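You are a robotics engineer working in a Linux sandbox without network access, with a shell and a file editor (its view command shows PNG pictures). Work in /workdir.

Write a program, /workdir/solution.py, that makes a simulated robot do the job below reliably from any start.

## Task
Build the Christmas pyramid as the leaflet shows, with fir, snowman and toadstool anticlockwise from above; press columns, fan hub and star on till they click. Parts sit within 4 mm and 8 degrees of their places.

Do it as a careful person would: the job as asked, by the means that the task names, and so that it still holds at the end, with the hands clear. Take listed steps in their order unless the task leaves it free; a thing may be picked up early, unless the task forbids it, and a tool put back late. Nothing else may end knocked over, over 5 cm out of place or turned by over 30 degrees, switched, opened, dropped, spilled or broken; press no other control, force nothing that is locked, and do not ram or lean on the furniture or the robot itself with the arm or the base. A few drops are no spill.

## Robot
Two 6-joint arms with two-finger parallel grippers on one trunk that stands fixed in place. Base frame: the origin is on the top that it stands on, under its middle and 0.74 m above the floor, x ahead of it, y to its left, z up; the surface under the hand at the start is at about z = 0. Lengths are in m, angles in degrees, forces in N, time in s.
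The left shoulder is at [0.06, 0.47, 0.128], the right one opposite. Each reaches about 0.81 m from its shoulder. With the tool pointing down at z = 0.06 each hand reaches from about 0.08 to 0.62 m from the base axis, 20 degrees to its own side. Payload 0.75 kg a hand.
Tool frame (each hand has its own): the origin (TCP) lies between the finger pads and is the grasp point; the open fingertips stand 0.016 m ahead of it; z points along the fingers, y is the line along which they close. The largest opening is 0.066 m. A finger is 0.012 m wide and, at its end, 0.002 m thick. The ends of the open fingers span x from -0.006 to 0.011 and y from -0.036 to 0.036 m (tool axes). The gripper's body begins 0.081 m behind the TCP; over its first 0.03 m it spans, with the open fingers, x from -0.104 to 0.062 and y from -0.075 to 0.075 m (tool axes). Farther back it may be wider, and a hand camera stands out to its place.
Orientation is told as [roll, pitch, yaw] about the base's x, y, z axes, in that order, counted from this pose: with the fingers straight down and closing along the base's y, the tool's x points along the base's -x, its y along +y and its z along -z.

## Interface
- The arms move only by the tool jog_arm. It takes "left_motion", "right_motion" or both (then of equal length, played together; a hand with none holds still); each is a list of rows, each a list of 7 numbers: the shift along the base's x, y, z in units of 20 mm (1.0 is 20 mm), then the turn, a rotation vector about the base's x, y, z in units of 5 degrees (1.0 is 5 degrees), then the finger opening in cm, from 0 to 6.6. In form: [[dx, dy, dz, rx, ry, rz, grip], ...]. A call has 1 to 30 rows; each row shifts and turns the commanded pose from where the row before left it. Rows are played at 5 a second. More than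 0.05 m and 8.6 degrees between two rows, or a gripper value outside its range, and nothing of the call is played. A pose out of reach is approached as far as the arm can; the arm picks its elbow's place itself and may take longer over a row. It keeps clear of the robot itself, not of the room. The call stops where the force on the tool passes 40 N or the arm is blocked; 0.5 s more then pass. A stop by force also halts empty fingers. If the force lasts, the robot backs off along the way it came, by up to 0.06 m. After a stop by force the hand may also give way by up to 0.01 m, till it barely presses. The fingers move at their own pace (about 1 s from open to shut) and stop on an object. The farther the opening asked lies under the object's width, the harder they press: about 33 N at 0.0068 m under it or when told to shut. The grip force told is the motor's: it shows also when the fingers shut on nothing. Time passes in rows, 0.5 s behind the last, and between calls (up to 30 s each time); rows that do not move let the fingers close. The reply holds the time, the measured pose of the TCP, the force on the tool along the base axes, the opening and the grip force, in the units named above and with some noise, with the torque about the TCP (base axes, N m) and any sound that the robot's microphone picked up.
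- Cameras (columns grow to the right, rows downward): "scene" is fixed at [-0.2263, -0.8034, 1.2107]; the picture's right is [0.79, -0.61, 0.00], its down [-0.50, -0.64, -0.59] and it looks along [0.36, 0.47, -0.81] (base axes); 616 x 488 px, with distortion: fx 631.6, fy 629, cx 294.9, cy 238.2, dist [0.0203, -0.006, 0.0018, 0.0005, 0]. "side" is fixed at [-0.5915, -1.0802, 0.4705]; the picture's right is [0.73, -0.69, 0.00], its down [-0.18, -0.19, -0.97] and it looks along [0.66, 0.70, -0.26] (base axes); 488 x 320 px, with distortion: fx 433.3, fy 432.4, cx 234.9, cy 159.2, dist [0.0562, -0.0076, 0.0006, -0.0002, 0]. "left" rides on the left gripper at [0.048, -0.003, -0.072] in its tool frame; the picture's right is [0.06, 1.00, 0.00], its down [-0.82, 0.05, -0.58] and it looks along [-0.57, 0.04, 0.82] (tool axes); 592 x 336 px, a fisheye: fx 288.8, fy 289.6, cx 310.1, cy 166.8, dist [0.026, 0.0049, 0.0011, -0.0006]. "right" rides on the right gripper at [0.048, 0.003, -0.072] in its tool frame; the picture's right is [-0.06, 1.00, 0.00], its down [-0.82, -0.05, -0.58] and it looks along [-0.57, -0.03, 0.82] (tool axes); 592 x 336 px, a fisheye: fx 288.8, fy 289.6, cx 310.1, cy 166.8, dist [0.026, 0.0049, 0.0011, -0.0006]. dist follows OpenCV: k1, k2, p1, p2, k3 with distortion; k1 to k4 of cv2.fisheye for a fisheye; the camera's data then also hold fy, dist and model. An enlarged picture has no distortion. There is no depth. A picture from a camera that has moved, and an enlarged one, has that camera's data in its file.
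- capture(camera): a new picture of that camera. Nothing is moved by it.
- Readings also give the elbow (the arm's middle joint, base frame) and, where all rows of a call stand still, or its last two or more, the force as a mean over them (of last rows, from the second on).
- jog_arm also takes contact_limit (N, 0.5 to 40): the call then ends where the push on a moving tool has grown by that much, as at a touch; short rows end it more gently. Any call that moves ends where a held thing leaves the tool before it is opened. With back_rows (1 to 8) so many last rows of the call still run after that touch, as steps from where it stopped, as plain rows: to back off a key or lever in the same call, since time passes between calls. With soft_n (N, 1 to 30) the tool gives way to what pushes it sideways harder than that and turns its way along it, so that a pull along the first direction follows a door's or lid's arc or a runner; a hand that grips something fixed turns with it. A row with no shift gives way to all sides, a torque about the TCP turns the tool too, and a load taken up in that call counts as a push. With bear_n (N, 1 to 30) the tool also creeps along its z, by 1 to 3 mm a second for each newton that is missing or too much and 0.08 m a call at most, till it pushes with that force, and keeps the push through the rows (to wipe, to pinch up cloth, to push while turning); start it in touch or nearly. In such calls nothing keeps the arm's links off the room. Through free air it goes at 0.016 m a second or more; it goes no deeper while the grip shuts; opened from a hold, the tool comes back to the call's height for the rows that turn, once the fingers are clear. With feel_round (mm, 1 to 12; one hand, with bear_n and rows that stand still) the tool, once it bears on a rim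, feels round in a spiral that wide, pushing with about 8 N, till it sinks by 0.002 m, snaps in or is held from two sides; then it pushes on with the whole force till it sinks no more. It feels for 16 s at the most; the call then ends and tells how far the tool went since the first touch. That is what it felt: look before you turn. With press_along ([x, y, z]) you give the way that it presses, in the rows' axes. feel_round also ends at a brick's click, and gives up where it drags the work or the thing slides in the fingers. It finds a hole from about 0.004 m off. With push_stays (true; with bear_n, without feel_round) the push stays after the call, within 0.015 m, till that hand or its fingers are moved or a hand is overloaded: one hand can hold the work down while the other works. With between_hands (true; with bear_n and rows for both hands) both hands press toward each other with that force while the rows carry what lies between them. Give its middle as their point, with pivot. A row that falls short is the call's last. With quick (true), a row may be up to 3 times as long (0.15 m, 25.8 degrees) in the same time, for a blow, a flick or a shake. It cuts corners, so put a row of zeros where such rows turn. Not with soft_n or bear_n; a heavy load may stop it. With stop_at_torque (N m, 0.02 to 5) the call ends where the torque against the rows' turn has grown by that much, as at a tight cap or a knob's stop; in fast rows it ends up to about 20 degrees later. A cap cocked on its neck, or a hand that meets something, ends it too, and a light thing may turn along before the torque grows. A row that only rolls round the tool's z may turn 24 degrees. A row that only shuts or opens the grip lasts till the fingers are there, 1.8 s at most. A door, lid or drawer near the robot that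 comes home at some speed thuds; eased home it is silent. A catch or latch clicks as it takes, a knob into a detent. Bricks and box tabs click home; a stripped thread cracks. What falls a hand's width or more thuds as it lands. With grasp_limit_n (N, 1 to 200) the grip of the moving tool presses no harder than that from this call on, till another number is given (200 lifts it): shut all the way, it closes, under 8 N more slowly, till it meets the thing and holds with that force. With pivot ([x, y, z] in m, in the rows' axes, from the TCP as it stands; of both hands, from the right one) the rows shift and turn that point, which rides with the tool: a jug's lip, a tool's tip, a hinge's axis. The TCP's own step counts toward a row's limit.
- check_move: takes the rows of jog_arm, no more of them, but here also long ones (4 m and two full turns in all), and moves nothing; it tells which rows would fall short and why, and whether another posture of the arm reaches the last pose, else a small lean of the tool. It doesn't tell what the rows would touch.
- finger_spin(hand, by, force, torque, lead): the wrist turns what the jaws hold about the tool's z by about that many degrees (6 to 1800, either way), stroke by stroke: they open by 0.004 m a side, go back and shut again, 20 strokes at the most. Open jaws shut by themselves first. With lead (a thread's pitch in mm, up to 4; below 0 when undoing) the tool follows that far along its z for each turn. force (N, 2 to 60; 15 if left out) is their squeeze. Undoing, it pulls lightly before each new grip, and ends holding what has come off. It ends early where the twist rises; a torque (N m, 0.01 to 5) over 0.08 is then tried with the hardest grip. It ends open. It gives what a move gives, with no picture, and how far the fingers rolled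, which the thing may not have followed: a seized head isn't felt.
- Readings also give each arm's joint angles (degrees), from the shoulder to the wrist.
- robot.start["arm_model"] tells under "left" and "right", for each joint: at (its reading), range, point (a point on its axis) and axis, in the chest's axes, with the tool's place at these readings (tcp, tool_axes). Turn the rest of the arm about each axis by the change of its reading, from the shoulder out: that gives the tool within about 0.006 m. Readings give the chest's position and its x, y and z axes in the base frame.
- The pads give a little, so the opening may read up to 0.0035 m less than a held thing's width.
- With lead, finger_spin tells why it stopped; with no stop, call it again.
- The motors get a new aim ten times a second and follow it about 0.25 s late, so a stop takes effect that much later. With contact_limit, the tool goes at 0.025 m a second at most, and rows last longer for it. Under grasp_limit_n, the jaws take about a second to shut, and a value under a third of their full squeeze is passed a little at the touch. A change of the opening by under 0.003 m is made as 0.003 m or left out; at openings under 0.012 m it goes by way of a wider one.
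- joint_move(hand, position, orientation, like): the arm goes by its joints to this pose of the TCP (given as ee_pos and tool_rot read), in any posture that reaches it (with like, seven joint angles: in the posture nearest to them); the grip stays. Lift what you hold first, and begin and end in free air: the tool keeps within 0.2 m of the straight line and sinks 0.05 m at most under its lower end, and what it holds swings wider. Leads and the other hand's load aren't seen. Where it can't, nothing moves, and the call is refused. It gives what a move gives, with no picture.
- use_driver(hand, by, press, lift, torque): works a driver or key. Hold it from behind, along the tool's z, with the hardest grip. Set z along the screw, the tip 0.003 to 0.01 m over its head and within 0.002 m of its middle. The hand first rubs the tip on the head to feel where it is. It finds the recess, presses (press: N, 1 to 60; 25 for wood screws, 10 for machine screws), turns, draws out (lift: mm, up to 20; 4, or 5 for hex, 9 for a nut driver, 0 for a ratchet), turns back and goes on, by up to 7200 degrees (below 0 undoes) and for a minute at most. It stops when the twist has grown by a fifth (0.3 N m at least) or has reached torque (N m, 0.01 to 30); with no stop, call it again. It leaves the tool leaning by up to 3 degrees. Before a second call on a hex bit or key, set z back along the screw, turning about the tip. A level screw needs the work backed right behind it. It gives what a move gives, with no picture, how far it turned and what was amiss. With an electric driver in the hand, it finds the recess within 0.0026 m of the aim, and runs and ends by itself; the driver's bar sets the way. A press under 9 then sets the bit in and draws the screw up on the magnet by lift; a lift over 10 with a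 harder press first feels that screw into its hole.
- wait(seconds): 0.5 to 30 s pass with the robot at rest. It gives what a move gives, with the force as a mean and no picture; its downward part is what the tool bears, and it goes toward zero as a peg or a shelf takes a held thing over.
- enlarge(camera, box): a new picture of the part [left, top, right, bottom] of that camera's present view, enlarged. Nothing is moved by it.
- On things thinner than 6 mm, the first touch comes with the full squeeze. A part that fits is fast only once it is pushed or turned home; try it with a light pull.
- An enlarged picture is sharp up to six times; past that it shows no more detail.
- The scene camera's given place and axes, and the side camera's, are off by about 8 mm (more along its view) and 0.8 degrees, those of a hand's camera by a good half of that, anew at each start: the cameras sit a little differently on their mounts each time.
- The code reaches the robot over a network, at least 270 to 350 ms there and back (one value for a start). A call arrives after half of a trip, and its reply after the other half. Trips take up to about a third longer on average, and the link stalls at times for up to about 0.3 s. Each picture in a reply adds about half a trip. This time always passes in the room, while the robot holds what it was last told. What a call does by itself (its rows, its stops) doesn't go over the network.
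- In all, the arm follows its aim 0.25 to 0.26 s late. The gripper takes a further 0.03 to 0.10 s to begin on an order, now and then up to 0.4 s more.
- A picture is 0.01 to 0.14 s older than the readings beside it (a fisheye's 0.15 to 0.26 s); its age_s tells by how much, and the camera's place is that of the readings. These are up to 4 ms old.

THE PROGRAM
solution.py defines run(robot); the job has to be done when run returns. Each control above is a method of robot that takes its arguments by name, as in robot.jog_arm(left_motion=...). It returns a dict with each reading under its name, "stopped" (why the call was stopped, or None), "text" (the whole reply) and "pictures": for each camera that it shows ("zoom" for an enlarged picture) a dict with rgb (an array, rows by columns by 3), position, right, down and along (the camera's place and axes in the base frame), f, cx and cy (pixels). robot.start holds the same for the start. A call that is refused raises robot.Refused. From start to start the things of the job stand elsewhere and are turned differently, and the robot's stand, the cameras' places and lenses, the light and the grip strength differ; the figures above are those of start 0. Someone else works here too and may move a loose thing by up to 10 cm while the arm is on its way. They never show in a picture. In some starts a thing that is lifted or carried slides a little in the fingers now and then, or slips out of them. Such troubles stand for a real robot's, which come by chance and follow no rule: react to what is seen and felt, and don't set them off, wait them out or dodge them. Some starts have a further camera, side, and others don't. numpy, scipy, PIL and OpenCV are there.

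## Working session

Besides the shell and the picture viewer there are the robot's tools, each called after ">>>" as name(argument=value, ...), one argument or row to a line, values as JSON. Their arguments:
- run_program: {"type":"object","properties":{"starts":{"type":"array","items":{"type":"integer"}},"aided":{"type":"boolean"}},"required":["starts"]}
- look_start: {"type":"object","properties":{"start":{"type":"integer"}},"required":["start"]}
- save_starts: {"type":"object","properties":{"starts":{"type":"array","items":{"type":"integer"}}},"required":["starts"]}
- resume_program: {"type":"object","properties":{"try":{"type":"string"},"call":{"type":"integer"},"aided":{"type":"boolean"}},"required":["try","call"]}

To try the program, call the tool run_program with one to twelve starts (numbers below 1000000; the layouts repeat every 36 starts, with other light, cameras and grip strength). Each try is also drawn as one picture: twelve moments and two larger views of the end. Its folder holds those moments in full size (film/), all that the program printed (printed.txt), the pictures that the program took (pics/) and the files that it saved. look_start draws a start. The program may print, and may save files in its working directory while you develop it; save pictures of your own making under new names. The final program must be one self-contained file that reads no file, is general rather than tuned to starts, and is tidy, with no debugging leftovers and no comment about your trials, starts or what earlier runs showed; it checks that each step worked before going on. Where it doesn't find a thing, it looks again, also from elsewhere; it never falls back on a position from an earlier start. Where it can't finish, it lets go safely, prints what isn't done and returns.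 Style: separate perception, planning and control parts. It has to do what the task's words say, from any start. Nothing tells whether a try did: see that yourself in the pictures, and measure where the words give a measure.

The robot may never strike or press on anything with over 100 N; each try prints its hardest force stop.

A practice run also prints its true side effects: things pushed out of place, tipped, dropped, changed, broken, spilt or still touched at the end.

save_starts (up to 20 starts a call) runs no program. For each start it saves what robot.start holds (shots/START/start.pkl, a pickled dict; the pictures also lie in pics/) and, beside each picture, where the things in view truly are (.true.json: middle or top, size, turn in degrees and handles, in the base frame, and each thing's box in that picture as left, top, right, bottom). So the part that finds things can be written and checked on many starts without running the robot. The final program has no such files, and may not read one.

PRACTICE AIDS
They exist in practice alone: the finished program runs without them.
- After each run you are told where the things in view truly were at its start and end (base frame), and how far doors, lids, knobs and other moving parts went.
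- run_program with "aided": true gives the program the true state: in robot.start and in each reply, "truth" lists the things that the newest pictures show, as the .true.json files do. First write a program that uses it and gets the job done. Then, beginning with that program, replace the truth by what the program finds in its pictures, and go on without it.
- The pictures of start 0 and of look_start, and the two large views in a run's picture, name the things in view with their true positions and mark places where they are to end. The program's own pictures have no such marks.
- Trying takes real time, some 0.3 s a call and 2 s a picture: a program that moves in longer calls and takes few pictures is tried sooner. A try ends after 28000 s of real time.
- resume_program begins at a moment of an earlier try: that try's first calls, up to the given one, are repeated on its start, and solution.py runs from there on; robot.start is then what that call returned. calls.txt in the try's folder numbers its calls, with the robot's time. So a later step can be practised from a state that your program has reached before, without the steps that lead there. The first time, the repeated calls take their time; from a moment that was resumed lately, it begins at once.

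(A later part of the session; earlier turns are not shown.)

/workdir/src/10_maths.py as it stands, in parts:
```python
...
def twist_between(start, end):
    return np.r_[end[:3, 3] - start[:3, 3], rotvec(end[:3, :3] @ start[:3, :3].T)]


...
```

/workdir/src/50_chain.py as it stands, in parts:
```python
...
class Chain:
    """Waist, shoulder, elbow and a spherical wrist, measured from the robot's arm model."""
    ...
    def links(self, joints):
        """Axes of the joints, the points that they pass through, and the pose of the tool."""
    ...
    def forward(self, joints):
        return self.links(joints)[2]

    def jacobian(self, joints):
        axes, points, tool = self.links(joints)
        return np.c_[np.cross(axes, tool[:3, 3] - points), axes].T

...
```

>>> run_program(
  starts=[0,3,5],
)

```text
start 0: the program ran to its end; ended at 307 s after 191 calls; force stops 0; side effects: none; picture: runs/011_start0/film.png
truly, at the start (base frame, m): round pyramid base middle [0.318, -0.042, 0.023], turned -90.0 degrees; spindle turntable middle [0.136, -0.144, 0.068], turned -100.0 degrees; little fir middle [0.082, -0.054, 0.028], turned 179.0 degrees; little snowman middle [0.164, -0.294, 0.026], turned -10.0 degrees; little toadstool middle [0.2, -0.526, 0.021], turned 90.0 degrees; thin taper middle [0.377, -0.455, 0.04], turned -94.0 degrees; thin taper middle [0.432, -0.459, 0.04], turned -94.0 degrees; thin taper middle [0.487, -0.462, 0.04], turned -94.0 degrees; three-armed yoke middle [0.374, -0.258, 0.006], turned -94.0 degrees; fan vane middle [0.237, 0.387, 0.008], turned -71.0 degrees; fan vane middle [0.427, 0.34, 0.03], turned 0.0 degrees; fan vane middle [0.123, 0.239, 0.008], turned 178.0 degrees; fan vane middle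 [0.429, 0.236, 0.008], turned 69.0 degrees; fan vane middle [0.267, 0.268, 0.008], turned 153.0 degrees; fan vane middle [0.464, 0.425, 0.008], turned 10.0 degrees; turned column middle [0.38, -0.399, 0.078], turned -94.0 degrees
truly, at the end (base frame, m): round pyramid base middle [0.318, -0.042, 0.023], turned -90.0 degrees; spindle turntable middle [0.136, -0.144, 0.068], turned -100.0 degrees; little fir middle [0.082, -0.054, 0.028], turned 179.0 degrees; little snowman middle [0.164, -0.294, 0.026], turned -10.0 degrees; little toadstool middle [0.2, -0.526, 0.021], turned 90.0 degrees; thin taper middle [0.377, -0.455, 0.04], turned -94.0 degrees; thin taper middle [0.432, -0.459, 0.04], turned -94.0 degrees; thin taper middle [0.487, -0.462, 0.04], turned -94.0 degrees; three-armed yoke middle [0.374, -0.258, 0.006], turned -94.0 degrees; fan vane middle [0.237, 0.387, 0.008], turned -71.0 degrees; fan vane middle [0.427, 0.34, 0.03], turned 0.0 degrees; fan vane middle [0.123, 0.239, 0.008], turned 178.0 degrees; fan vane middle [0.429, 0.236, 0.008], turned 69.0 degrees; fan vane middle [0.267, 0.268, 0.008], turned 153.0 degrees; fan vane middle [0.464, 0.425, 0.008], turned 10.0 degrees; turned column middle [0.38, -0.399, 0.078], turned -94.0 degrees
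dict_keys(['stopped', 'text', 'time_s', 'left_ee_pos', 'left_tool_rot', 'left_ft_force', 'left_moment', 'left_finger_gap', 'left_finger_force', 'left_joint angles', 'left_elbow', 'right_ee_pos', 'right_tool_rot', 'right_ft_force', 'right_moment', 'right_finger_gap', 'right_finger_force', 'right_joint angles', 'right_elbow', "right joints allow a turn about the tool's z of", 'chest position', 'chest axes', 'pictures'])
time_s: 4.0
left_ee_pos: [0.331, 0.4966, 0.2804]
left_tool_rot: [0.1, -9.9, 0.3]
left_ft_force: [4.7, -1.4, 3.1]
left_moment: [0.03, 0.11, 0.09]
left_finger_gap: 0.066
left_finger_force: 0.0
left_joint angles: [-6.3, -22.1, 0.0, 102.7, 0.9, 89.6, -6.0]
left_elbow: [0.0031, 0.4641, 0.428]
right_ee_pos: [0.3322, -0.4989, 0.2799]
right_tool_rot: [0.3, -9.9, -0.2]
right_ft_force: [4.1, 1.6, 3.7]
right_moment: [-0.03, 0.15, -0.14]
right_finger_gap: 0.066
right_finger_force: 0.0
right_joint angles: [-7.2, -21.8, 0.0, 102.6, 1.5, 89.5, -7.0]
right_elbow: [0.0041, -0.4629, 0.429]
right joints allow a turn about the tool's z of: [180.0, -160.0]
chest position: [0.0, 0.0001, 0.1279]
chest axes: [[1.0, 0.0, 0.0], [0.0, 1.0, 0.0], [0.0, 0.0, 1.0]]

start 3: the program ran to its end; ended at 311 s after 191 calls; force stops 0; side effects: none; picture: runs/011_start3/film.png
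truly, at the start (base frame, m): round pyramid base middle [0.346, 0.015, 0.023], turned -89.0 degrees; spindle turntable middle [0.118, -0.126, 0.068], turned -20.0 degrees; little fir middle [0.33, -0.229, 0.028], turned -27.0 degrees; little snowman middle [0.267, -0.147, 0.026], turned -151.0 degrees; little toadstool middle [0.307, -0.365, 0.021], turned 85.0 degrees; thin taper middle [0.383, -0.448, 0.04], turned -75.0 degrees; thin taper middle [0.436, -0.434, 0.04], turned -75.0 degrees; thin taper middle [0.49, -0.42, 0.04], turned -75.0 degrees; three-armed yoke middle [0.448, -0.198, 0.006], turned -86.0 degrees; fan vane middle [0.353, 0.39, 0.03], turned 180.0 degrees; fan vane middle [0.515, 0.356, 0.008], turned 17.0 degrees; fan vane middle [0.449, 0.492, 0.008], turned 11.0 degrees; fan vane middle [0.319, 0.277, 0.008], turned 63.0 degrees; fan vane middle [0.452, 0.224, 0.025], turned 29.0 degrees; fan vane middle [0.254, 0.408, 0.008], turned 52.0 degrees; turned column middle [0.369, -0.394, 0.078], turned -75.0 degrees
truly, at the end (base frame, m): round pyramid base middle [0.346, 0.015, 0.023], turned -89.0 degrees; spindle turntable middle [0.118, -0.126, 0.068], turned -20.0 degrees; little fir middle [0.33, -0.229, 0.028], turned -27.0 degrees; little snowman middle [0.267, -0.147, 0.026], turned -151.0 degrees; little toadstool middle [0.307, -0.365, 0.021], turned 85.0 degrees; thin taper middle [0.383, -0.448, 0.04], turned -75.0 degrees; thin taper middle [0.436, -0.434, 0.04], turned -75.0 degrees; thin taper middle [0.49, -0.42, 0.04], turned -75.0 degrees; three-armed yoke middle [0.448, -0.198, 0.006], turned -86.0 degrees; fan vane middle [0.353, 0.39, 0.03], turned 180.0 degrees; fan vane middle [0.515, 0.356, 0.008], turned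 17.0 degrees; fan vane middle [0.449, 0.492, 0.008], turned 11.0 degrees; fan vane middle [0.319, 0.277, 0.008], turned 63.0 degrees; fan vane middle [0.452, 0.224, 0.025], turned 29.0 degrees; fan vane middle [0.254, 0.408, 0.008], turned 52.0 degrees; turned column middle [0.369, -0.394, 0.078], turned -75.0 degrees
dict_keys(['stopped', 'text', 'time_s', 'left_ee_pos', 'left_tool_rot', 'left_ft_force', 'left_moment', 'left_finger_gap', 'left_finger_force', 'left_joint angles', 'left_elbow', 'right_ee_pos', 'right_tool_rot', 'right_ft_force', 'right_moment', 'right_finger_gap', 'right_finger_force', 'right_joint angles', 'right_elbow', "right joints allow a turn about the tool's z of", 'chest position', 'chest axes', 'pictures'])
time_s: 8.0
left_ee_pos: [0.3309, 0.4983, 0.2865]
left_tool_rot: [-1.7, -9.7, 0.1]
left_ft_force: [4.7, -0.5, 4.1]
left_moment: [0.04, 0.11, 0.08]
left_finger_gap: 0.066
left_finger_force: 0.1
left_joint angles: [-8.2, -21.6, 0.0, 101.1, 3.0, 91.2, -7.9]
left_elbow: [0.0059, 0.4621, 0.429]
right_ee_pos: [0.3311, -0.4976, 0.2808]
right_tool_rot: [0.8, -9.7, -0.1]
right_ft_force: [6.3, 0.2, 3.8]
right_moment: [0.0, 0.11, -0.11]
right_finger_gap: 0.066
right_finger_force: 0.1
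right_joint angles: [-7.3, -21.9, 0.0, 102.5, 1.9, 89.9, -7.1]
right_elbow: [0.004, -0.4632, 0.429]
right joints allow a turn about the tool's z of: [180.0, -160.0]
chest position: [-0.0002, -0.0001, 0.128]
chest axes: [[1.0, 0.0, 0.0], [0.0, 1.0, 0.0], [0.0, 0.0, 1.0]]

start 5: the program ran to its end; ended at 313 s after 191 calls; force stops 0; side effects: none; picture: runs/011_start5/film.png
truly, at the start (base frame, m): round pyramid base middle [0.378, 0.04, 0.023], turned 176.0 degrees; spindle turntable middle [0.269, -0.217, 0.068], turned 56.0 degrees; little fir middle [0.137, -0.024, 0.028], turned -69.0 degrees; little snowman middle [0.112, -0.317, 0.026], turned -95.0 degrees; little toadstool middle [0.242, -0.392, 0.021], turned 21.0 degrees; thin taper middle [0.479, -0.431, 0.04], turned -60.0 degrees; thin taper middle [0.527, -0.404, 0.04], turned -60.0 degrees; thin taper middle [0.574, -0.376, 0.04], turned -60.0 degrees; three-armed yoke middle [0.426, -0.165, 0.006], turned -86.0 degrees; fan vane middle [0.488, 0.359, 0.008], turned 75.0 degrees; fan vane middle [0.221, 0.423, 0.008], turned 137.0 degrees; fan vane middle [0.373, 0.44, 0.008], turned -133.0 degrees; fan vane middle [0.513, 0.462, 0.008], turned -124.0 degrees; fan vane middle [0.317, 0.234, 0.008], turned 174.0 degrees; fan vane middle [0.467, 0.235, 0.015], turned 108.0 degrees; turned column middle [0.451, -0.383, 0.078], turned -60.0 degrees
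truly, at the end (base frame, m): round pyramid base middle [0.378, 0.04, 0.023], turned 176.0 degrees; spindle turntable middle [0.269, -0.217, 0.068], turned 56.0 degrees; little fir middle [0.137, -0.024, 0.028], turned -69.0 degrees; little snowman middle [0.112, -0.317, 0.026], turned -95.0 degrees; little toadstool middle [0.242, -0.392, 0.021], turned 21.0 degrees; thin taper middle [0.479, -0.431, 0.04], turned -60.0 degrees; thin taper middle [0.527, -0.404, 0.04], turned -60.0 degrees; thin taper middle [0.574, -0.376, 0.04], turned -60.0 degrees; three-armed yoke middle [0.426, -0.165, 0.006], turned -86.0 degrees; fan vane middle [0.488, 0.359, 0.008], turned 75.0 degrees; fan vane middle [0.221, 0.423, 0.008], turned 137.0 degrees; fan vane middle [0.373, 0.44, 0.008], turned -133.0 degrees; fan vane middle [0.513, 0.462, 0.008], turned -124.0 degrees; fan vane middle [0.317, 0.234, 0.008], turned 174.0 degrees; fan vane middle [0.467, 0.235, 0.015], turned 108.0 degrees; turned column middle [0.451, -0.383, 0.078], turned -60.0 degrees
dict_keys(['stopped', 'text', 'time_s', 'left_ee_pos', 'left_tool_rot', 'left_ft_force', 'left_moment', 'left_finger_gap', 'left_finger_force', 'left_joint angles', 'left_elbow', 'right_ee_pos', 'right_tool_rot', 'right_ft_force', 'right_moment', 'right_finger_gap', 'right_finger_force', 'right_joint angles', 'right_elbow', "right joints allow a turn about the tool's z of", 'chest position', 'chest axes', 'pictures'])
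time_s: 7.8
left_ee_pos: [0.3316, 0.4993, 0.2858]
left_tool_rot: [-1.4, -9.6, 0.3]
left_ft_force: [4.5, 0.1, 2.5]
left_moment: [0.04, 0.05, 0.08]
left_finger_gap: 0.0659
left_finger_force: 0.1
left_joint angles: [-8.1, -21.5, 0.0, 101.2, 2.7, 91.0, -7.7]
left_elbow: [0.0059, 0.4619, 0.429]
right_ee_pos: [0.3314, -0.4995, 0.284]
right_tool_rot: [1.1, -9.7, -0.1]
right_ft_force: [6.1, -0.3, 4.7]
right_moment: [-0.03, 0.12, -0.09]
right_finger_gap: 0.0659
right_finger_force: 0.1
right_joint angles: [-7.9, -21.6, 0.0, 101.7, 2.4, 90.6, -7.8]
right_elbow: [0.005, -0.462, 0.4289]
right joints allow a turn about the tool's z of: [180.0, -160.0]
chest position: [0.0, -0.0001, 0.1279]
chest axes: [[1.0, 0.0, 0.0], [0.0, 1.0, 0.0], [0.0, 0.0, 1.0]]
```

```bash
cd /workdir/dev; python - <<E
from eng import *
for s in (0,3,5):
    L=pickle.load(open(f'/workdir/runs/011_start{s}/log.pkl','rb'))
    for j in (3,4,2):
        R=[e for e in L if e['name']=='ramp' and e['j']==j]; q0=R[0]['c']
        if s<5: print(s,'joint',j); print(' c',' '.join('%5.2f'%((e['c'][j]-q0[j])/DEG) for e in R)); print(' q',' '.join('%5.2f'%((e['q'][j]-q0[j])/DEG) for e in R))
    for h in ('right','left'):
        for i in range(8):
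            R=[e for e in L if e['name']=='lag' and e['h']==h and e['i']==i]
            if not R: continue
            lag=np.array([(e['q']-e['c'])/DEG for e in R]); S=np.array([e['s'] for e in R])
            up=np.array([lag[S[:,j]>0,j].mean() for j in range(6)]); dn=np.array([lag[S[:,j]<0,j].mean() for j in range(6)])
            sd=np.sqrt(np.mean((lag-np.where(S>0,up,dn))**2,0)*1.5)
            print(s,h[0],i,'q',np.round(R[0]['c'][1:5]/DEG),'bias',np.round((up+dn)/2,2),'w',np.round((dn-up)/2,2),'sd',sd.round(2))
E
```

```text
0 joint 3
 c  0.00  0.10  0.20  0.30  0.40  0.50  0.60  0.70  0.80  0.90  1.00  1.10  1.20  1.10  1.00  0.90  0.80  0.70  0.60  0.50  0.40  0.30  0.20  0.10
 q -0.20  0.01  0.11  0.01  0.12  0.33  0.65  0.65  0.75  0.75  0.97  0.97  1.17  0.96  1.07  0.86  0.54  0.44  0.65  0.53  0.43  0.12  0.11  0.12
0 joint 4
 c  0.00  0.10  0.20  0.30  0.40  0.50  0.60  0.70  0.80  0.90  1.00  1.10  1.20  1.10  1.00  0.90  0.80  0.70  0.60  0.50  0.40  0.30  0.20  0.10
 q  0.65  0.84 -0.05 -0.15  0.35  0.49  1.88  1.31  1.40  1.41  2.51  2.30  2.47  1.84  1.35  0.84  1.31  0.53  0.52  0.70  0.48  0.69  0.55  0.51
0 joint 2
 c  0.00  0.10  0.20  0.30  0.40  0.50  0.60  0.70  0.80  0.90  1.00  1.10  1.20  1.10  1.00  0.90  0.80  0.70  0.60  0.50  0.40  0.30  0.20  0.10
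 q  0.81  0.30 -1.36 -0.18  0.26 -0.72  0.34  0.81  0.71  0.91  0.80  1.37  0.40  0.48  1.05  1.16 -0.51  0.78  0.76  0.24 -1.02 -0.82  0.07 -1.10
0 r 0 q [-33. 122.   2.  93.] bias [-0.04  0.3   0.64 -0.15 -0.08 -0.08] w [0.31 0.26 0.58 0.19 0.09 0.09] sd [0.12 0.1  0.05 0.05 0.08 0.14]
0 r 1 q [  3.  93.   2. 112.] bias [ 0.04  0.73  0.64 -0.12 -0.18 -0.  ] w [0.39 0.5  0.5  0.14 0.12 0.21] sd [0.16 0.08 0.1  0.13 0.19 0.1 ]
0 r 2 q [ 1. 89.  2. 92.] bias [ 0.14  0.77  0.78 -0.09 -0.12  0.09] w [0.35 0.55 0.48 0.2  0.12 0.25] sd [0.11 0.14 0.23 0.09 0.27 0.12]
0 r 3 q [17. 70. 22. 98.] bias [ 0.06  1.04  0.65 -0.19 -0.11  0.04] w [0.43 0.55 0.21 0.13 0.31 0.43] sd [0.09 0.14 0.24 0.09 0.26 0.15]
0 r 4 q [-7. 91.  2. 64.] bias [ 0.17  0.84  0.55 -0.26  0.15  0.18] w [0.34 0.48 0.39 0.07 0.31 0.25] sd [0.08 0.07 0.2  0.12 0.19 0.21]
0 r 5 q [ 41.  29.   2. 113.] bias [ 0.01  1.65 -0.04 -0.13  0.22  0.06] w [ 0.36  0.58 -0.11  0.09  0.26  0.3 ] sd [0.07 0.48 0.67 0.14 0.5  0.08]
0 r 6 q [ 36.  42. -21.  83.] bias [-0.    1.41  0.45  0.1   0.05 -0.01] w [0.27 0.7  0.15 0.31 0.2  0.06] sd [0.04 0.05 0.09 0.11 0.13 0.09]
0 r 7 q [-14.  83.   3.  93.] bias [ 0.07  0.7   0.4  -0.18  0.26  0.08] w [0.32 0.34 0.36 0.25 0.25 0.23] sd [0.13 0.12 0.11 0.16 0.09 0.11]
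0 l 0 q [-33. 122.   2.  93.] bias [-0.11  0.28  0.61  0.04  0.01 -0.08] w [0.29 0.07 0.36 0.13 0.26 0.27] sd [0.11 0.03 0.07 0.13 0.12 0.09]
0 l 1 q [  3.  93.   2. 112.] bias [ 0.02  0.81  0.53  0.05 -0.12  0.01] w [0.23 0.4  0.35 0.09 0.17 0.25] sd [0.1  0.07 0.07 0.15 0.12 0.14]
0 l 2 q [ 1. 89.  2. 92.] bias [ 0.06  0.78  0.68  0.04 -0.06  0.03] w [0.25 0.48 0.44 0.17 0.23 0.23] sd [0.08 0.16 0.23 0.16 0.18 0.06]
0 l 3 q [17. 70. 22. 98.] bias [ 0.12  1.    0.76 -0.16 -0.15  0.04] w [0.18 0.61 0.39 0.19 0.16 0.23] sd [0.13 0.18 0.27 0.14 0.08 0.19]
0 l 4 q [-7. 91.  2. 64.] bias [0.02 0.67 0.85 0.03 0.07 0.01] w [0.22 0.46 0.39 0.28 0.2  0.21] sd [0.06 0.11 0.16 0.08 0.15 0.2 ]
0 l 5 q [ 41.  29.   2. 113.] bias [-0.    1.08  0.98  0.08 -0.23  0.05] w [ 0.28  0.49 -0.16  0.17  0.36  0.31] sd [0.07 0.4  0.69 0.12 0.37 0.18]
0 l 6 q [ 36.  42. -21.  83.] bias [ 0.06  1.37  0.56  0.17  0.27 -0.04] w [ 0.2   0.86  0.5   0.27 -0.03  0.32] sd [0.06 0.11 0.13 0.12 0.16 0.13]
0 l 7 q [-14.  83.   2.  93.] bias [ 0.05  0.7   0.35 -0.    0.34  0.08] w [0.16 0.34 0.44 0.27 0.16 0.26] sd [0.11 0.08 0.13 0.08 0.11 0.27]
3 joint 3
 c  0.00  0.10  0.20  0.30  0.40  0.50  0.60  0.70  0.80  0.90  1.00  1.10  1.20  1.10  1.00  0.90  0.80  0.70  0.60  0.50  0.40  0.30  0.20  0.10
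 q -0.10 -0.20  0.02  0.23  0.33  0.45  0.66  0.65  0.66  0.75  0.86  0.97  0.97  1.08  1.07  0.85  0.55  0.55  0.55  0.44  0.23  0.23  0.02 -0.19
3 joint 4
 c  0.00  0.10  0.20  0.30  0.40  0.50  0.60  0.70  0.80  0.90  1.00  1.10  1.20  1.10  1.00  0.90  0.80  0.70  0.60  0.50  0.40  0.30  0.20  0.10
 q  0.62  0.47  0.29  0.40  0.96  1.83  1.33  0.61  1.31  1.41  1.21  1.30  2.14  2.23  1.28  1.97  1.25  1.24  1.13  0.51  0.95  1.20  1.52  0.88
3 joint 2
 c  0.00  0.10  0.20  0.30  0.40  0.50  0.60  0.70  0.80  0.90  1.00  1.10  1.20  1.10  1.00  0.90  0.80  0.70  0.60  0.50  0.40  0.30  0.20  0.10
 q -0.67 -1.23  0.83  0.74  0.05  0.32  0.41  0.31  0.34  0.72  1.24  0.37  1.34  0.53  0.09  1.27 -0.36  0.37  0.43  1.00  0.75 -0.32 -1.24 -1.12
3 r 0 q [-33. 122.   2.  93.] bias [ 0.02  0.24  0.59 -0.    0.02 -0.08] w [0.19 0.13 0.41 0.24 0.24 0.17] sd [0.15 0.14 0.14 0.13 0.15 0.23]
3 r 1 q [  3.  93.   2. 112.] bias [ 0.02  0.78  0.55 -0.04 -0.11 -0.08] w [0.34 0.41 0.42 0.19 0.24 0.3 ] sd [0.08 0.08 0.06 0.13 0.08 0.16]
3 r 2 q [ 1. 89.  2. 92.] bias [ 0.07  0.79  0.61 -0.15 -0.06  0.  ] w [0.36 0.53 0.49 0.12 0.09 0.27] sd [0.07 0.1  0.08 0.07 0.14 0.09]
3 r 3 q [17. 70. 22. 98.] bias [ 0.06  1.19  0.46 -0.18  0.01  0.04] w [0.33 0.57 0.3  0.24 0.23 0.28] sd [0.08 0.12 0.19 0.12 0.15 0.08]
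3 r 4 q [-7. 91.  3. 64.] bias [ 0.14  0.81  0.66 -0.27  0.14  0.13] w [0.36 0.43 0.32 0.06 0.36 0.27] sd [0.09 0.08 0.11 0.15 0.11 0.23]
3 r 5 q [ 41.  29.   2. 113.] bias [ 0.1   1.63  0.01 -0.08  0.3   0.14] w [ 0.28  0.54 -0.11  0.15  0.27  0.27] sd [0.09 0.12 0.19 0.17 0.15 0.12]
3 r 6 q [ 35.  42. -21.  83.] bias [-0.03  1.29  0.53  0.12  0.16  0.05] w [0.3  0.77 0.38 0.2  0.01 0.2 ] sd [0.09 0.22 0.34 0.17 0.2  0.17]
3 r 7 q [-14.  83.   3.  93.] bias [ 0.02  0.73  0.34 -0.05  0.24  0.04] w [0.32 0.36 0.39 0.15 0.25 0.39] sd [0.07 0.08 0.08 0.06 0.09 0.13]
3 l 0 q [-33. 122.   2.  93.] bias [ 0.04  0.33  0.48 -0.08  0.14  0.03] w [0.24 0.19 0.51 0.22 0.22 0.05] sd [0.18 0.14 0.13 0.15 0.13 0.19]
3 l 1 q [  3.  93.   2. 112.] bias [ 0.07  0.8   0.53 -0.04 -0.14  0.11] w [0.32 0.48 0.47 0.12 0.24 0.23] sd [0.05 0.1  0.06 0.03 0.07 0.16]
3 l 2 q [ 1. 89.  2. 92.] bias [ 0.04  0.79  0.71 -0.02 -0.16 -0.03] w [0.3  0.46 0.43 0.15 0.22 0.18] sd [0.12 0.13 0.12 0.13 0.13 0.14]
3 l 3 q [17. 70. 22. 98.] bias [ 0.05  1.07  0.65 -0.21 -0.08  0.06] w [0.23 0.58 0.36 0.29 0.24 0.22] sd [0.06 0.17 0.28 0.16 0.22 0.07]
3 l 4 q [-7. 91.  2. 64.] bias [ 0.03  0.76  0.7   0.01  0.2  -0.05] w [0.31 0.49 0.44 0.14 0.24 0.26] sd [0.14 0.14 0.2  0.2  0.16 0.31]
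3 l 5 q [ 41.  29.   2. 113.] bias [-0.01  1.49  0.36  0.01  0.13  0.02] w [ 0.29  0.43 -0.31  0.12  0.5   0.24] sd [0.05 0.19 0.43 0.03 0.29 0.13]
3 l 6 q [ 36.  42. -21.  83.] bias [0.05 1.32 0.61 0.21 0.2  0.06] w [0.24 0.78 0.36 0.32 0.13 0.17] sd [0.07 0.15 0.19 0.08 0.26 0.12]
3 l 7 q [-14.  83.   2.  93.] bias [-0.01  0.58  0.53  0.03  0.14  0.07] w [0.21 0.44 0.57 0.22 0.07 0.2 ] sd [0.09 0.13 0.17 0.14 0.09 0.15]
5 r 0 q [-33. 122.   2.  93.] bias [ 0.06  0.34  0.51 -0.09 -0.03  0.09] w [0.31 0.09 0.39 0.23 0.27 0.26] sd [0.14 0.14 0.07 0.12 0.1  0.16]
5 r 1 q [  3.  93.   2. 112.] bias [-0.01  0.72  0.68 -0.08 -0.22 -0.06] w [0.27 0.5  0.41 0.16 0.28 0.18] sd [0.19 0.11 0.16 0.14 0.14 0.17]
5 r 2 q [ 1. 89.  2. 92.] bias [ 0.08  0.9   0.56 -0.1  -0.01  0.01] w [0.24 0.51 0.46 0.2  0.22 0.22] sd [0.13 0.17 0.25 0.15 0.19 0.2 ]
5 r 3 q [17. 70. 22. 98.] bias [ 0.1   1.14  0.57 -0.22 -0.12  0.13] w [0.29 0.61 0.32 0.22 0.27 0.36] sd [0.12 0.14 0.25 0.13 0.15 0.21]
5 r 4 q [-7. 91.  2. 64.] bias [ 0.16  0.9   0.59 -0.28  0.14  0.15] w [0.24 0.47 0.41 0.16 0.32 0.29] sd [0.12 0.12 0.11 0.09 0.11 0.16]
5 r 5 q [ 41.  29.   2. 113.] bias [ 0.07  1.72 -0.13 -0.22  0.25  0.03] w [ 0.24  0.22 -0.44  0.22  0.55  0.32] sd [0.09 0.38 1.03 0.13 0.64 0.1 ]
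5 r 6 q [ 36.  42. -21.  83.] bias [ 0.05  1.72 -0.21  0.11  0.51 -0.08] w [ 0.25  0.46 -0.28  0.24  0.44  0.02] sd [0.07 0.46 0.85 0.08 0.35 0.21]
5 r 7 q [-14.  83.   3.  93.] bias [ 0.08  0.82  0.25 -0.19  0.3   0.13] w [0.17 0.33 0.43 0.23 0.22 0.05] sd [0.23 0.14 0.18 0.18 0.24 0.31]
5 l 0 q [-33. 122.   2.  93.] bias [ 0.05  0.21  0.56 -0.04  0.06 -0.  ] w [0.37 0.25 0.47 0.14 0.12 0.32] sd [0.2  0.18 0.19 0.1  0.17 0.18]
5 l 1 q [  3.  93.   2. 112.] bias [-0.04  0.77  0.56  0.03 -0.15  0.06] w [0.28 0.54 0.52 0.11 0.04 0.39] sd [0.06 0.15 0.18 0.08 0.09 0.13]
5 l 2 q [ 1. 89.  2. 92.] bias [-0.01  0.85  0.64  0.06 -0.15  0.03] w [0.23 0.55 0.36 0.19 0.29 0.19] sd [0.07 0.2  0.23 0.11 0.21 0.07]
5 l 3 q [17. 70. 22. 98.] bias [ 0.14  1.13  0.58 -0.17 -0.11  0.17] w [0.22 0.63 0.34 0.12 0.14 0.35] sd [0.09 0.06 0.19 0.12 0.18 0.09]
5 l 4 q [-7. 91.  2. 64.] bias [ 0.07  0.77  0.72 -0.01  0.15  0.09] w [0.17 0.44 0.42 0.27 0.2  0.13] sd [0.23 0.07 0.12 0.25 0.23 0.31]
5 l 5 q [ 41.  29.   2. 113.] bias [ 0.08  1.16  0.73 -0.09 -0.09  0.07] w [ 0.28  0.4  -0.01  0.16  0.08  0.25] sd [0.06 0.49 0.77 0.13 0.47 0.22]
5 l 6 q [ 36.  42. -21.  83.] bias [ 0.03  1.03  1.26  0.25 -0.14  0.15] w [ 0.25  0.6  -0.16  0.21  0.31  0.07] sd [0.12 0.27 0.54 0.17 0.44 0.27]
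5 l 7 q [-14.  83.   2.  93.] bias [ 0.09  0.44  0.69 -0.11  0.1   0.11] w [ 0.04  0.39  0.48  0.24 -0.08  0.12] sd [0.12 0.14 0.12 0.17 0.14 0.14]
```

```bash
cd /workdir/dev; python - <<E
from eng import *
s0=pickle.load(open('/workdir/shots/0/start.pkl','rb')); CH={h:Chain(s0['arm_model'][h],np.array([0,0,.128])) for h in('left','right')}
for s in (0,3):
    L=pickle.load(open(f'/workdir/runs/011_start{s}/log.pkl','rb'))
    ch=CH['right']
    for j in (4,2):
        R=[e for e in L if e['name']=='ramp' and e['j']==j]
        print(s,j)
        for e in R[:16]:
            t=twist_between(ch.forward(e['c']),ch.forward(e['q'])); Rw=rot(-EZ*e['c'][0]); print('  lag',((e['q']-e['c'])/DEG).round(2),'pos',(Rw@t[:3]*1e3).round(1),'rot',(Rw@t[3:]/DEG).round(2),'f',(Rw@e['f']).round(1),(Rw@e['m']).round(2))
E
grep -n "jog_arm" ../runs/011_start0/calls.txt | sed -n 60,66p | cut -c1-400
```

```text
0 4
  lag [-0.04  1.49 -0.44 -0.19  0.65  0.59] pos [  0.5  -1.  -11.6] rot [-0.19  1.7  -0.7 ] f [-7.5  0.8 -3.4] [ 0.03 -0.03 -0.08]
  lag [-0.04  1.59 -0.62 -0.08  0.74  0.73] pos [  0.6  -0.7 -11.6] rot [-0.09  1.7  -0.8 ] f [ 1.6 -0.1  0.8] [-0.07  0.13 -0.08]
  lag [-0.03  1.44  0.61 -0.09 -0.25  0.43] pos [  1.6  -0.6 -16.3] rot [-0.09  1.8  -0.5 ] f [10.4  0.7  2.8] [-0.05  0.06 -0.09]
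  lag [-0.03  1.4   1.05 -0.2  -0.45  0.3 ] pos [  1.5  -0.9 -18.1] rot [-0.19  2.   -0.4 ] f [16.3 -0.4  4.1] [-0.07  0.1  -0.09]
  lag [-0.02  1.55  0.7  -0.09 -0.05  0.34] pos [  0.9  -0.5 -17.7] rot [-0.09  2.2  -0.4 ] f [ 0.2  0.2 -1.4] [-0.06 -0.08 -0.11]
  lag [-0.06  1.45  0.16 -0.09 -0.01  0.31] pos [  1.7  -0.9 -14.2] rot [-0.09  1.6  -0.4 ] f [12.4 -0.1  4.6] [-0.05  0.1  -0.13]
  lag [-0.06  1.79 -1.56 -0.09  1.28  0.41] pos [ 0.6 -0.8 -8.8] rot [-0.09  1.5  -0.5 ] f [ 1.9 -0.5  2.9] [-0.06  0.12 -0.14]
  lag [-0.05  1.47 -0.08 -0.2   0.61  0.28] pos [ -0.   -1.1 -13.1] rot [-0.19  2.   -0.39] f [-6.8  1.  -3.1] [-0.06 -0.05 -0.11]
  lag [-0.04  1.58 -0.18  0.01  0.6   0.27] pos [  0.3  -0.3 -13.6] rot [ 0.01  2.   -0.3 ] f [-9.7 -0.2 -4.1] [-0.02 -0.09 -0.11]
  lag [-0.04  1.52 -0.23 -0.08  0.51  0.43] pos [  0.6  -0.6 -12.8] rot [-0.09  1.8  -0.5 ] f [ 0.2  0.3 -0.4] [-0.05  0.07 -0.12]
  lag [-0.04  1.95 -1.86 -0.09  1.51  0.32] pos [ 0.5 -0.7 -8.8] rot [-0.09  1.6  -0.4 ] f [-4.6  0.4  0.6] [-0.07  0.11 -0.13]
  lag [-0.02  1.9  -1.59 -0.08  1.2   0.55] pos [ 1.1 -0.4 -9.6] rot [-0.09  1.5  -0.6 ] f [-7.   0.2 -1.1] [-0.05 -0.09 -0.08]
  lag [-0.03  1.77 -1.34 -0.09  1.27  0.34] pos [ 0.2 -0.5 -9.6] rot [-0.09  1.7  -0.4 ] f [-14.5   0.4  -5.3] [-0.08 -0.12 -0.12]
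  lag [-0.    1.61 -0.84 -0.09  0.74  0.26] pos [  1.   -0.3 -10.6] rot [-0.1  1.5 -0.3] f [1.7 0.1 2.3] [-0.03  0.04 -0.08]
  lag [-0.03  1.76 -0.31 -0.08  0.35  0.54] pos [  1.6  -0.5 -14.6] rot [-0.09  1.8  -0.6 ] f [13.1 -0.5  4.2] [-0.09  0.08 -0.09]
  lag [-0.04  1.67  0.49  0.01 -0.06  0.27] pos [  1.5  -0.3 -17.7] rot [ 0.01  2.1  -0.3 ] f [12.3 -0.2  3.5] [-0.07  0.12 -0.07]
0 2
  lag [-0.04  1.45  0.81 -0.1  -0.06  0.13] pos [  0.6  -0.7 -17.4] rot [-0.1  2.2 -0.2] f [6.8 0.6 1.6] [-0.04  0.11 -0.09]
  lag [-0.04  1.58  0.2   0.01  0.41  0.17] pos [  0.2  -0.3 -15.6] rot [ 0.   2.2 -0.2] f [-0.4 -0.3 -0.8] [-0.07  0.09 -0.1 ]
  lag [-0.05  1.91 -1.56 -0.08  1.35  0.62] pos [  0.5  -0.7 -10. ] rot [-0.09  1.7  -0.7 ] f [-14.    0.6  -6.1] [-0.05 -0.12 -0.1 ]
  lag [-0.03  1.59 -0.48 -0.08  0.39  0.64] pos [  1.5  -0.6 -12.3] rot [-0.09  1.5  -0.7 ] f [ 9.4 -0.2  4.7] [-0.08  0.13 -0.11]
  lag [-0.01  1.6  -0.14 -0.2   0.14  0.32] pos [  1.8  -0.7 -14.1] rot [-0.19  1.6  -0.4 ] f [8.  1.1 3.2] [-0.05  0.04 -0.06]
  lag [-0.05  1.78 -1.22 -0.2   1.14  0.37] pos [  0.5  -1.1 -10.4] rot [-0.19  1.7  -0.5 ] f [-13.1  -0.7  -4.8] [ 0.03 -0.07 -0.08]
  lag [-0.    1.51 -0.26 -0.3   0.25  0.29] pos [  1.5  -1.  -12.7] rot [-0.29  1.5  -0.39] f [8.  0.2 2.6] [-0.05  0.07 -0.09]
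  lag [-0.06  1.44  0.11 -0.08  0.05  0.52] pos [  1.4  -0.8 -13.9] rot [-0.09  1.6  -0.6 ] f [ 8.2 -0.4  1.7] [-0.05  0.01 -0.11]
  lag [-0.05  1.52 -0.09 -0.09  0.27  0.42] pos [  1.1  -0.7 -13.6] rot [-0.09  1.7  -0.5 ] f [10.8 -0.   4.6] [-0.08  0.12 -0.07]
  lag [-0.05  1.5   0.01 -0.08  0.09  0.52] pos [  1.5  -0.7 -13.9] rot [-0.09  1.6  -0.6 ] f [11.1 -0.4  5.2] [-0.08  0.14 -0.11]
  lag [-0.07  1.61 -0.2  -0.09  0.29  0.3 ] pos [  1.3  -0.9 -13.9] rot [-0.09  1.7  -0.4 ] f [11.   0.8  3.4] [-0.07  0.14 -0.08]
  lag [-0.03  1.42  0.27 -0.09  0.01  0.34] pos [  1.2  -0.5 -14.4] rot [-0.09  1.7  -0.4 ] f [11.6 -0.2  4.4] [-0.07  0.11 -0.11]
  lag [-0.01  1.53 -0.8  -0.08  0.87  0.46] pos [  0.3  -0.3 -10.1] rot [-0.09  1.6  -0.5 ] f [-14.6   0.9  -5.5] [-0.05 -0.06 -0.12]
  lag [-0.02  1.5  -0.62 -0.09  0.72  0.25] pos [  0.5  -0.5 -10.7] rot [-0.1  1.6 -0.3] f [-3.3 -0.4  0. ] [-0.08  0.1  -0.07]
  lag [-0.03  1.58  0.05 -0.08  0.17  0.54] pos [  1.2  -0.5 -14.8] rot [-0.09  1.8  -0.6 ] f [11.8  1.3  4.3] [-0.07  0.11 -0.09]
  lag [-0.04  1.53  0.26 -0.09 -0.09  0.33] pos [  1.7  -0.6 -15.4] rot [-0.09  1.7  -0.4 ] f [10.6  0.   4. ] [-0.03  0.12 -0.1 ]
3 4
  lag [-0.01  1.95 -0.37 -0.19  0.62  0.52] pos [  1.   -0.7 -16.2] rot [-0.19  2.2  -0.6 ] f [-3.3  1.2 -3.9] [-0.06  0.02 -0.13]
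  lag [-0.02  1.64 -0.01 -0.19  0.37  0.41] pos [  0.9  -0.9 -15.1] rot [-0.19  2.   -0.5 ] f [3.  0.8 0.6] [-0.05  0.08 -0.1 ]
  lag [ 0.01  1.73 -0.02 -0.19  0.09  0.44] pos [  1.9  -0.5 -15.9] rot [-0.19  1.8  -0.5 ] f [12.7  0.5  4.8] [-0.04  0.11 -0.11]
  lag [-0.01  1.74 -0.04 -0.08  0.1   0.66] pos [  2.   -0.4 -15.9] rot [-0.09  1.8  -0.7 ] f [12.7 -0.3  4. ] [-0.07  0.05 -0.13]
  lag [-0.01  1.85 -0.2  -0.08  0.56  0.46] pos [  0.8  -0.3 -16. ] rot [-0.09  2.2  -0.5 ] f [5.4 0.2 1.3] [-0.05  0.08 -0.13]
  lag [ 0.01  1.91 -1.34 -0.29  1.33  0.6 ] pos [  0.2  -0.9 -11. ] rot [-0.29  1.9  -0.69] f [-12.    0.4  -4.5] [ 0.03 -0.1  -0.09]
  lag [ 0.    1.74 -0.37 -0.2   0.73  0.23] pos [  0.4  -0.6 -14.2] rot [-0.19  2.1  -0.29] f [-10.5   0.5  -5.9] [ 0.03 -0.09 -0.1 ]
  lag [-0.    1.82  0.27 -0.09 -0.09  0.37] pos [  2.2  -0.3 -18.1] rot [-0.09  2.   -0.4 ] f [15.9  0.3  3.6] [-0.03  0.07 -0.12]
  lag [-0.01  1.77  0.12  0.02  0.51  0.29] pos [  0.3  -0.1 -16.8] rot [ 0.01  2.4  -0.3 ] f [-6.  -0.2 -4.1] [-0.07 -0.08 -0.14]
  lag [ 0.    1.74 -0.15 -0.08  0.51  0.37] pos [  0.7  -0.2 -15.2] rot [-0.09  2.1  -0.4 ] f [ 4.7 -0.2  1.3] [-0.07  0.11 -0.08]
  lag [ 0.01  1.71 -0.12  0.02  0.21  0.31] pos [  1.7   0.1 -15.1] rot [ 0.   1.8 -0.3] f [6.8 0.5 1.7] [-0.05 -0.01 -0.1 ]
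  lag [-0.    1.59  0.12 -0.28  0.2   0.59] pos [  1.2  -1.  -15.1] rot [-0.29  1.9  -0.69] f [ 7.6 -0.1  1.8] [ 0.05  0.11 -0.12]
  lag [ 0.02  1.8  -0.44 -0.19  0.94  0.25] pos [ -0.2  -0.4 -14.2] rot [-0.19  2.3  -0.29] f [-10.6  -0.5  -4.9] [ 0.04 -0.08 -0.03]
  lag [ 0.01  1.82 -1.05 -0.18  1.13  0.65] pos [  0.3  -0.4 -11.5] rot [-0.19  1.9  -0.69] f [-12.7   0.   -4.6] [ 0.02 -0.05 -0.1 ]
  lag [ 0.    1.59  0.13 -0.08  0.28  0.47] pos [  0.9  -0.2 -15.2] rot [-0.09  2.   -0.5 ] f [-6.7  0.  -3.4] [ 0.06 -0.13 -0.09]
  lag [ 0.02  1.86 -0.83 -0.18  1.07  0.55] pos [  0.2  -0.4 -13. ] rot [-0.19  2.1  -0.59] f [-10.6   0.6  -4.2] [ 0.08 -0.13 -0.12]
3 2
  lag [ 0.04  1.84 -0.67 -0.09  0.83  0.5 ] pos [  0.7   0.  -13.7] rot [-0.09  2.   -0.5 ] f [-4.6  1.  -1.5] [ 0.05  0.03 -0.07]
  lag [ 0.04  1.97 -1.33 -0.3   1.06  0.64] pos [  1.2  -0.6 -11.7] rot [-0.29  1.7  -0.69] f [-3.7  0.8 -1.9] [ 0.07 -0.04 -0.08]
  lag [ 0.03  1.55  0.63 -0.29 -0.27  0.63] pos [  1.8  -0.7 -17.4] rot [-0.29  1.9  -0.69] f [12.8 -0.4  4.4] [ 0.05  0.09 -0.07]
  lag [ 0.02  1.54  0.44 -0.3  -0.18  0.42] pos [  1.8  -0.8 -16.4] rot [-0.29  1.8  -0.49] f [12.2 -0.6  4.3] [ 0.08  0.09 -0.1 ]
  lag [ 0.04  1.69 -0.35 -0.18  0.76  0.58] pos [  0.1  -0.2 -13.8] rot [-0.19  2.1  -0.59] f [-10.9  -0.3  -5. ] [ 0.06 -0.1  -0.1 ]
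  lag [ 0.01  1.62 -0.18 -0.19  0.16  0.65] pos [  1.8  -0.5 -14.1] rot [-0.19  1.6  -0.7 ] f [ 3.1 -0.2  1.2] [ 0.04 -0.11 -0.07]
  lag [ 0.03  1.57 -0.19 -0.3   0.13  0.43] pos [  1.9  -0.7 -13.6] rot [-0.29  1.5  -0.49] f [3.9 0.4 0.9] [ 0.02 -0.12 -0.07]
  lag [ 0.03  1.74 -0.39 -0.08  0.35  0.6 ] pos [  1.7   0.  -14.2] rot [-0.09  1.7  -0.6 ] f [8.7 0.6 2.9] [-0.07  0.08 -0.1 ]
  lag [ 0.03  1.73 -0.46 -0.19  0.34  0.36] pos [  1.8  -0.3 -13.7] rot [-0.19  1.6  -0.39] f [ 5.  -0.   0.4] [ 0.06 -0.09 -0.09]
  lag [ 0.04  1.65 -0.18 -0.28  0.14  0.75] pos [  1.9  -0.5 -14.3] rot [-0.29  1.6  -0.79] f [ 6.5 -0.6  2.8] [ 0.04 -0.01 -0.07]
  lag [ 0.06  1.53  0.24 -0.19 -0.07  0.3 ] pos [  1.7  -0.  -15.3] rot [-0.2   1.7  -0.29] f [10.3  0.4  3.3] [-0.07  0.05 -0.11]
  lag [ 0.04  1.56 -0.73 -0.18  0.97  0.57] pos [ -0.1  -0.3 -10.7] rot [-0.19  1.8  -0.59] f [-14.4  -0.2  -5. ] [ 0.05 -0.07 -0.08]
  lag [ 0.05  1.37  0.14 -0.29  0.09  0.45] pos [  1.1  -0.5 -13.3] rot [-0.29  1.6  -0.49] f [7.9 0.3 3.9] [ 0.05  0.1  -0.11]
  lag [ 0.09  1.73 -0.57 -0.09  0.74  0.25] pos [  0.6   0.5 -13.1] rot [-0.1  1.9 -0.2] f [-6.1  0.5 -2. ] [-0.08  0.02 -0.15]
  lag [ 0.05  1.59 -0.91 -0.19  0.92  0.38] pos [  0.5  -0.2 -10.2] rot [-0.19  1.6  -0.39] f [-1.3 -0.6  1.4] [ 0.05  0.07 -0.05]
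  lag [ 0.06  1.47  0.37 -0.18 -0.04  0.69] pos [  1.3  -0.1 -15.4] rot [-0.19  1.8  -0.69] f [12.3 -0.1  3.7] [-0.04  0.07 -0.12]
61:61 108.5 s jog_arm
62:62 109.8 s jog_arm
63:63 111.1 s jog_arm
64:64 112.4 s jog_arm
65:65 113.8 s jog_arm
66:66 115.0 s jog_arm
67:67 116.2 s jog_arm
```

```bash
cd /workdir/dev; python - <<E
from eng import *
from scipy.optimize import least_squares
s0=pickle.load(open('/workdir/shots/0/start.pkl','rb')); CH={h:Chain(s0['arm_model'][h],np.array([0,0,.128])) for h in('left','right')}
D=[]
for s in (0,3,5):
    D+=[e for e in pickle.load(open(f'/workdir/runs/011_start{s}/log.pkl','rb')) if e['name']=='lag' and e['i']!=5 and not(s==5 and e['i']==6)]
def mom(e):
    ax,pt,T=CH[e['h']].links(e['q']); return ax,pt,T
M=[mom(e) for e in D]; AX=np.array([m[0] for m in M]); PT=np.array([m[1] for m in M]); TT=np.array([m[2] for m in M]); S=np.array([e['s'] for e in D]); LAG=np.array([e['q']-e['c'] for e in D])/DEG
def model(x):
    hand=TT[:,:3,3]+TT[:,:3,:3]@np.array([x[0],0,x[1]])
    m=lambda P:np.einsum('nji,nji->nj',AX,np.cross(P[:,None]-PT,-EZ))
    tq=m(hand)+x[2]*m(PT[:,2])*[0,1,0,0,0,0]+x[3]*m(PT[:,3])*[0,1,1,0,0,0]
    sag=tq*np.r_[0,x[4:7],x[6],x[6]]
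    return sag,np.r_[x[7:11],x[10],x[10]]+x[11]*abs(sag)
def res(x):
    sag,w=model(x); return (sag-S*w-LAG).ravel()
r=least_squares(res,[0,-.12,.5,.3,2,2,2,.3,.1,.1,.2,.5],loss='soft_l1',f_scale=.2); print(r.x); E=res(r.x).reshape(-1,6); print(E.std(0),E.mean(0))
P=np.array([rot(-EZ*e['q'][0])@(CH[e['h']].jacobian(e['q'])@(x*DEG))[:3] for e,x in zip(D,E)])*1e3; print(P.std(0))
print(np.corrcoef(E.T))
E
```

```text
[ 0.001 -0.138  0.562  0.231  1.719  1.58   5.628  0.274  0.088  0.127  0.18   0.486]
[0.135 0.137 0.203 0.153 0.192 0.187] [-0.051  0.004 -0.001  0.049 -0.009 -0.04 ]
[0.612 0.639 0.723]
[[ 1.     0.118 -0.08  -0.656  0.123  0.58 ]
 [ 0.118  1.    -0.754 -0.174  0.528  0.123]
 [-0.08  -0.754  1.     0.151 -0.661 -0.126]
 [-0.656 -0.174  0.151  1.    -0.025 -0.525]
 [ 0.123  0.528 -0.661 -0.025  1.    -0.001]
 [ 0.58   0.123 -0.126 -0.525 -0.001  1.   ]]
```

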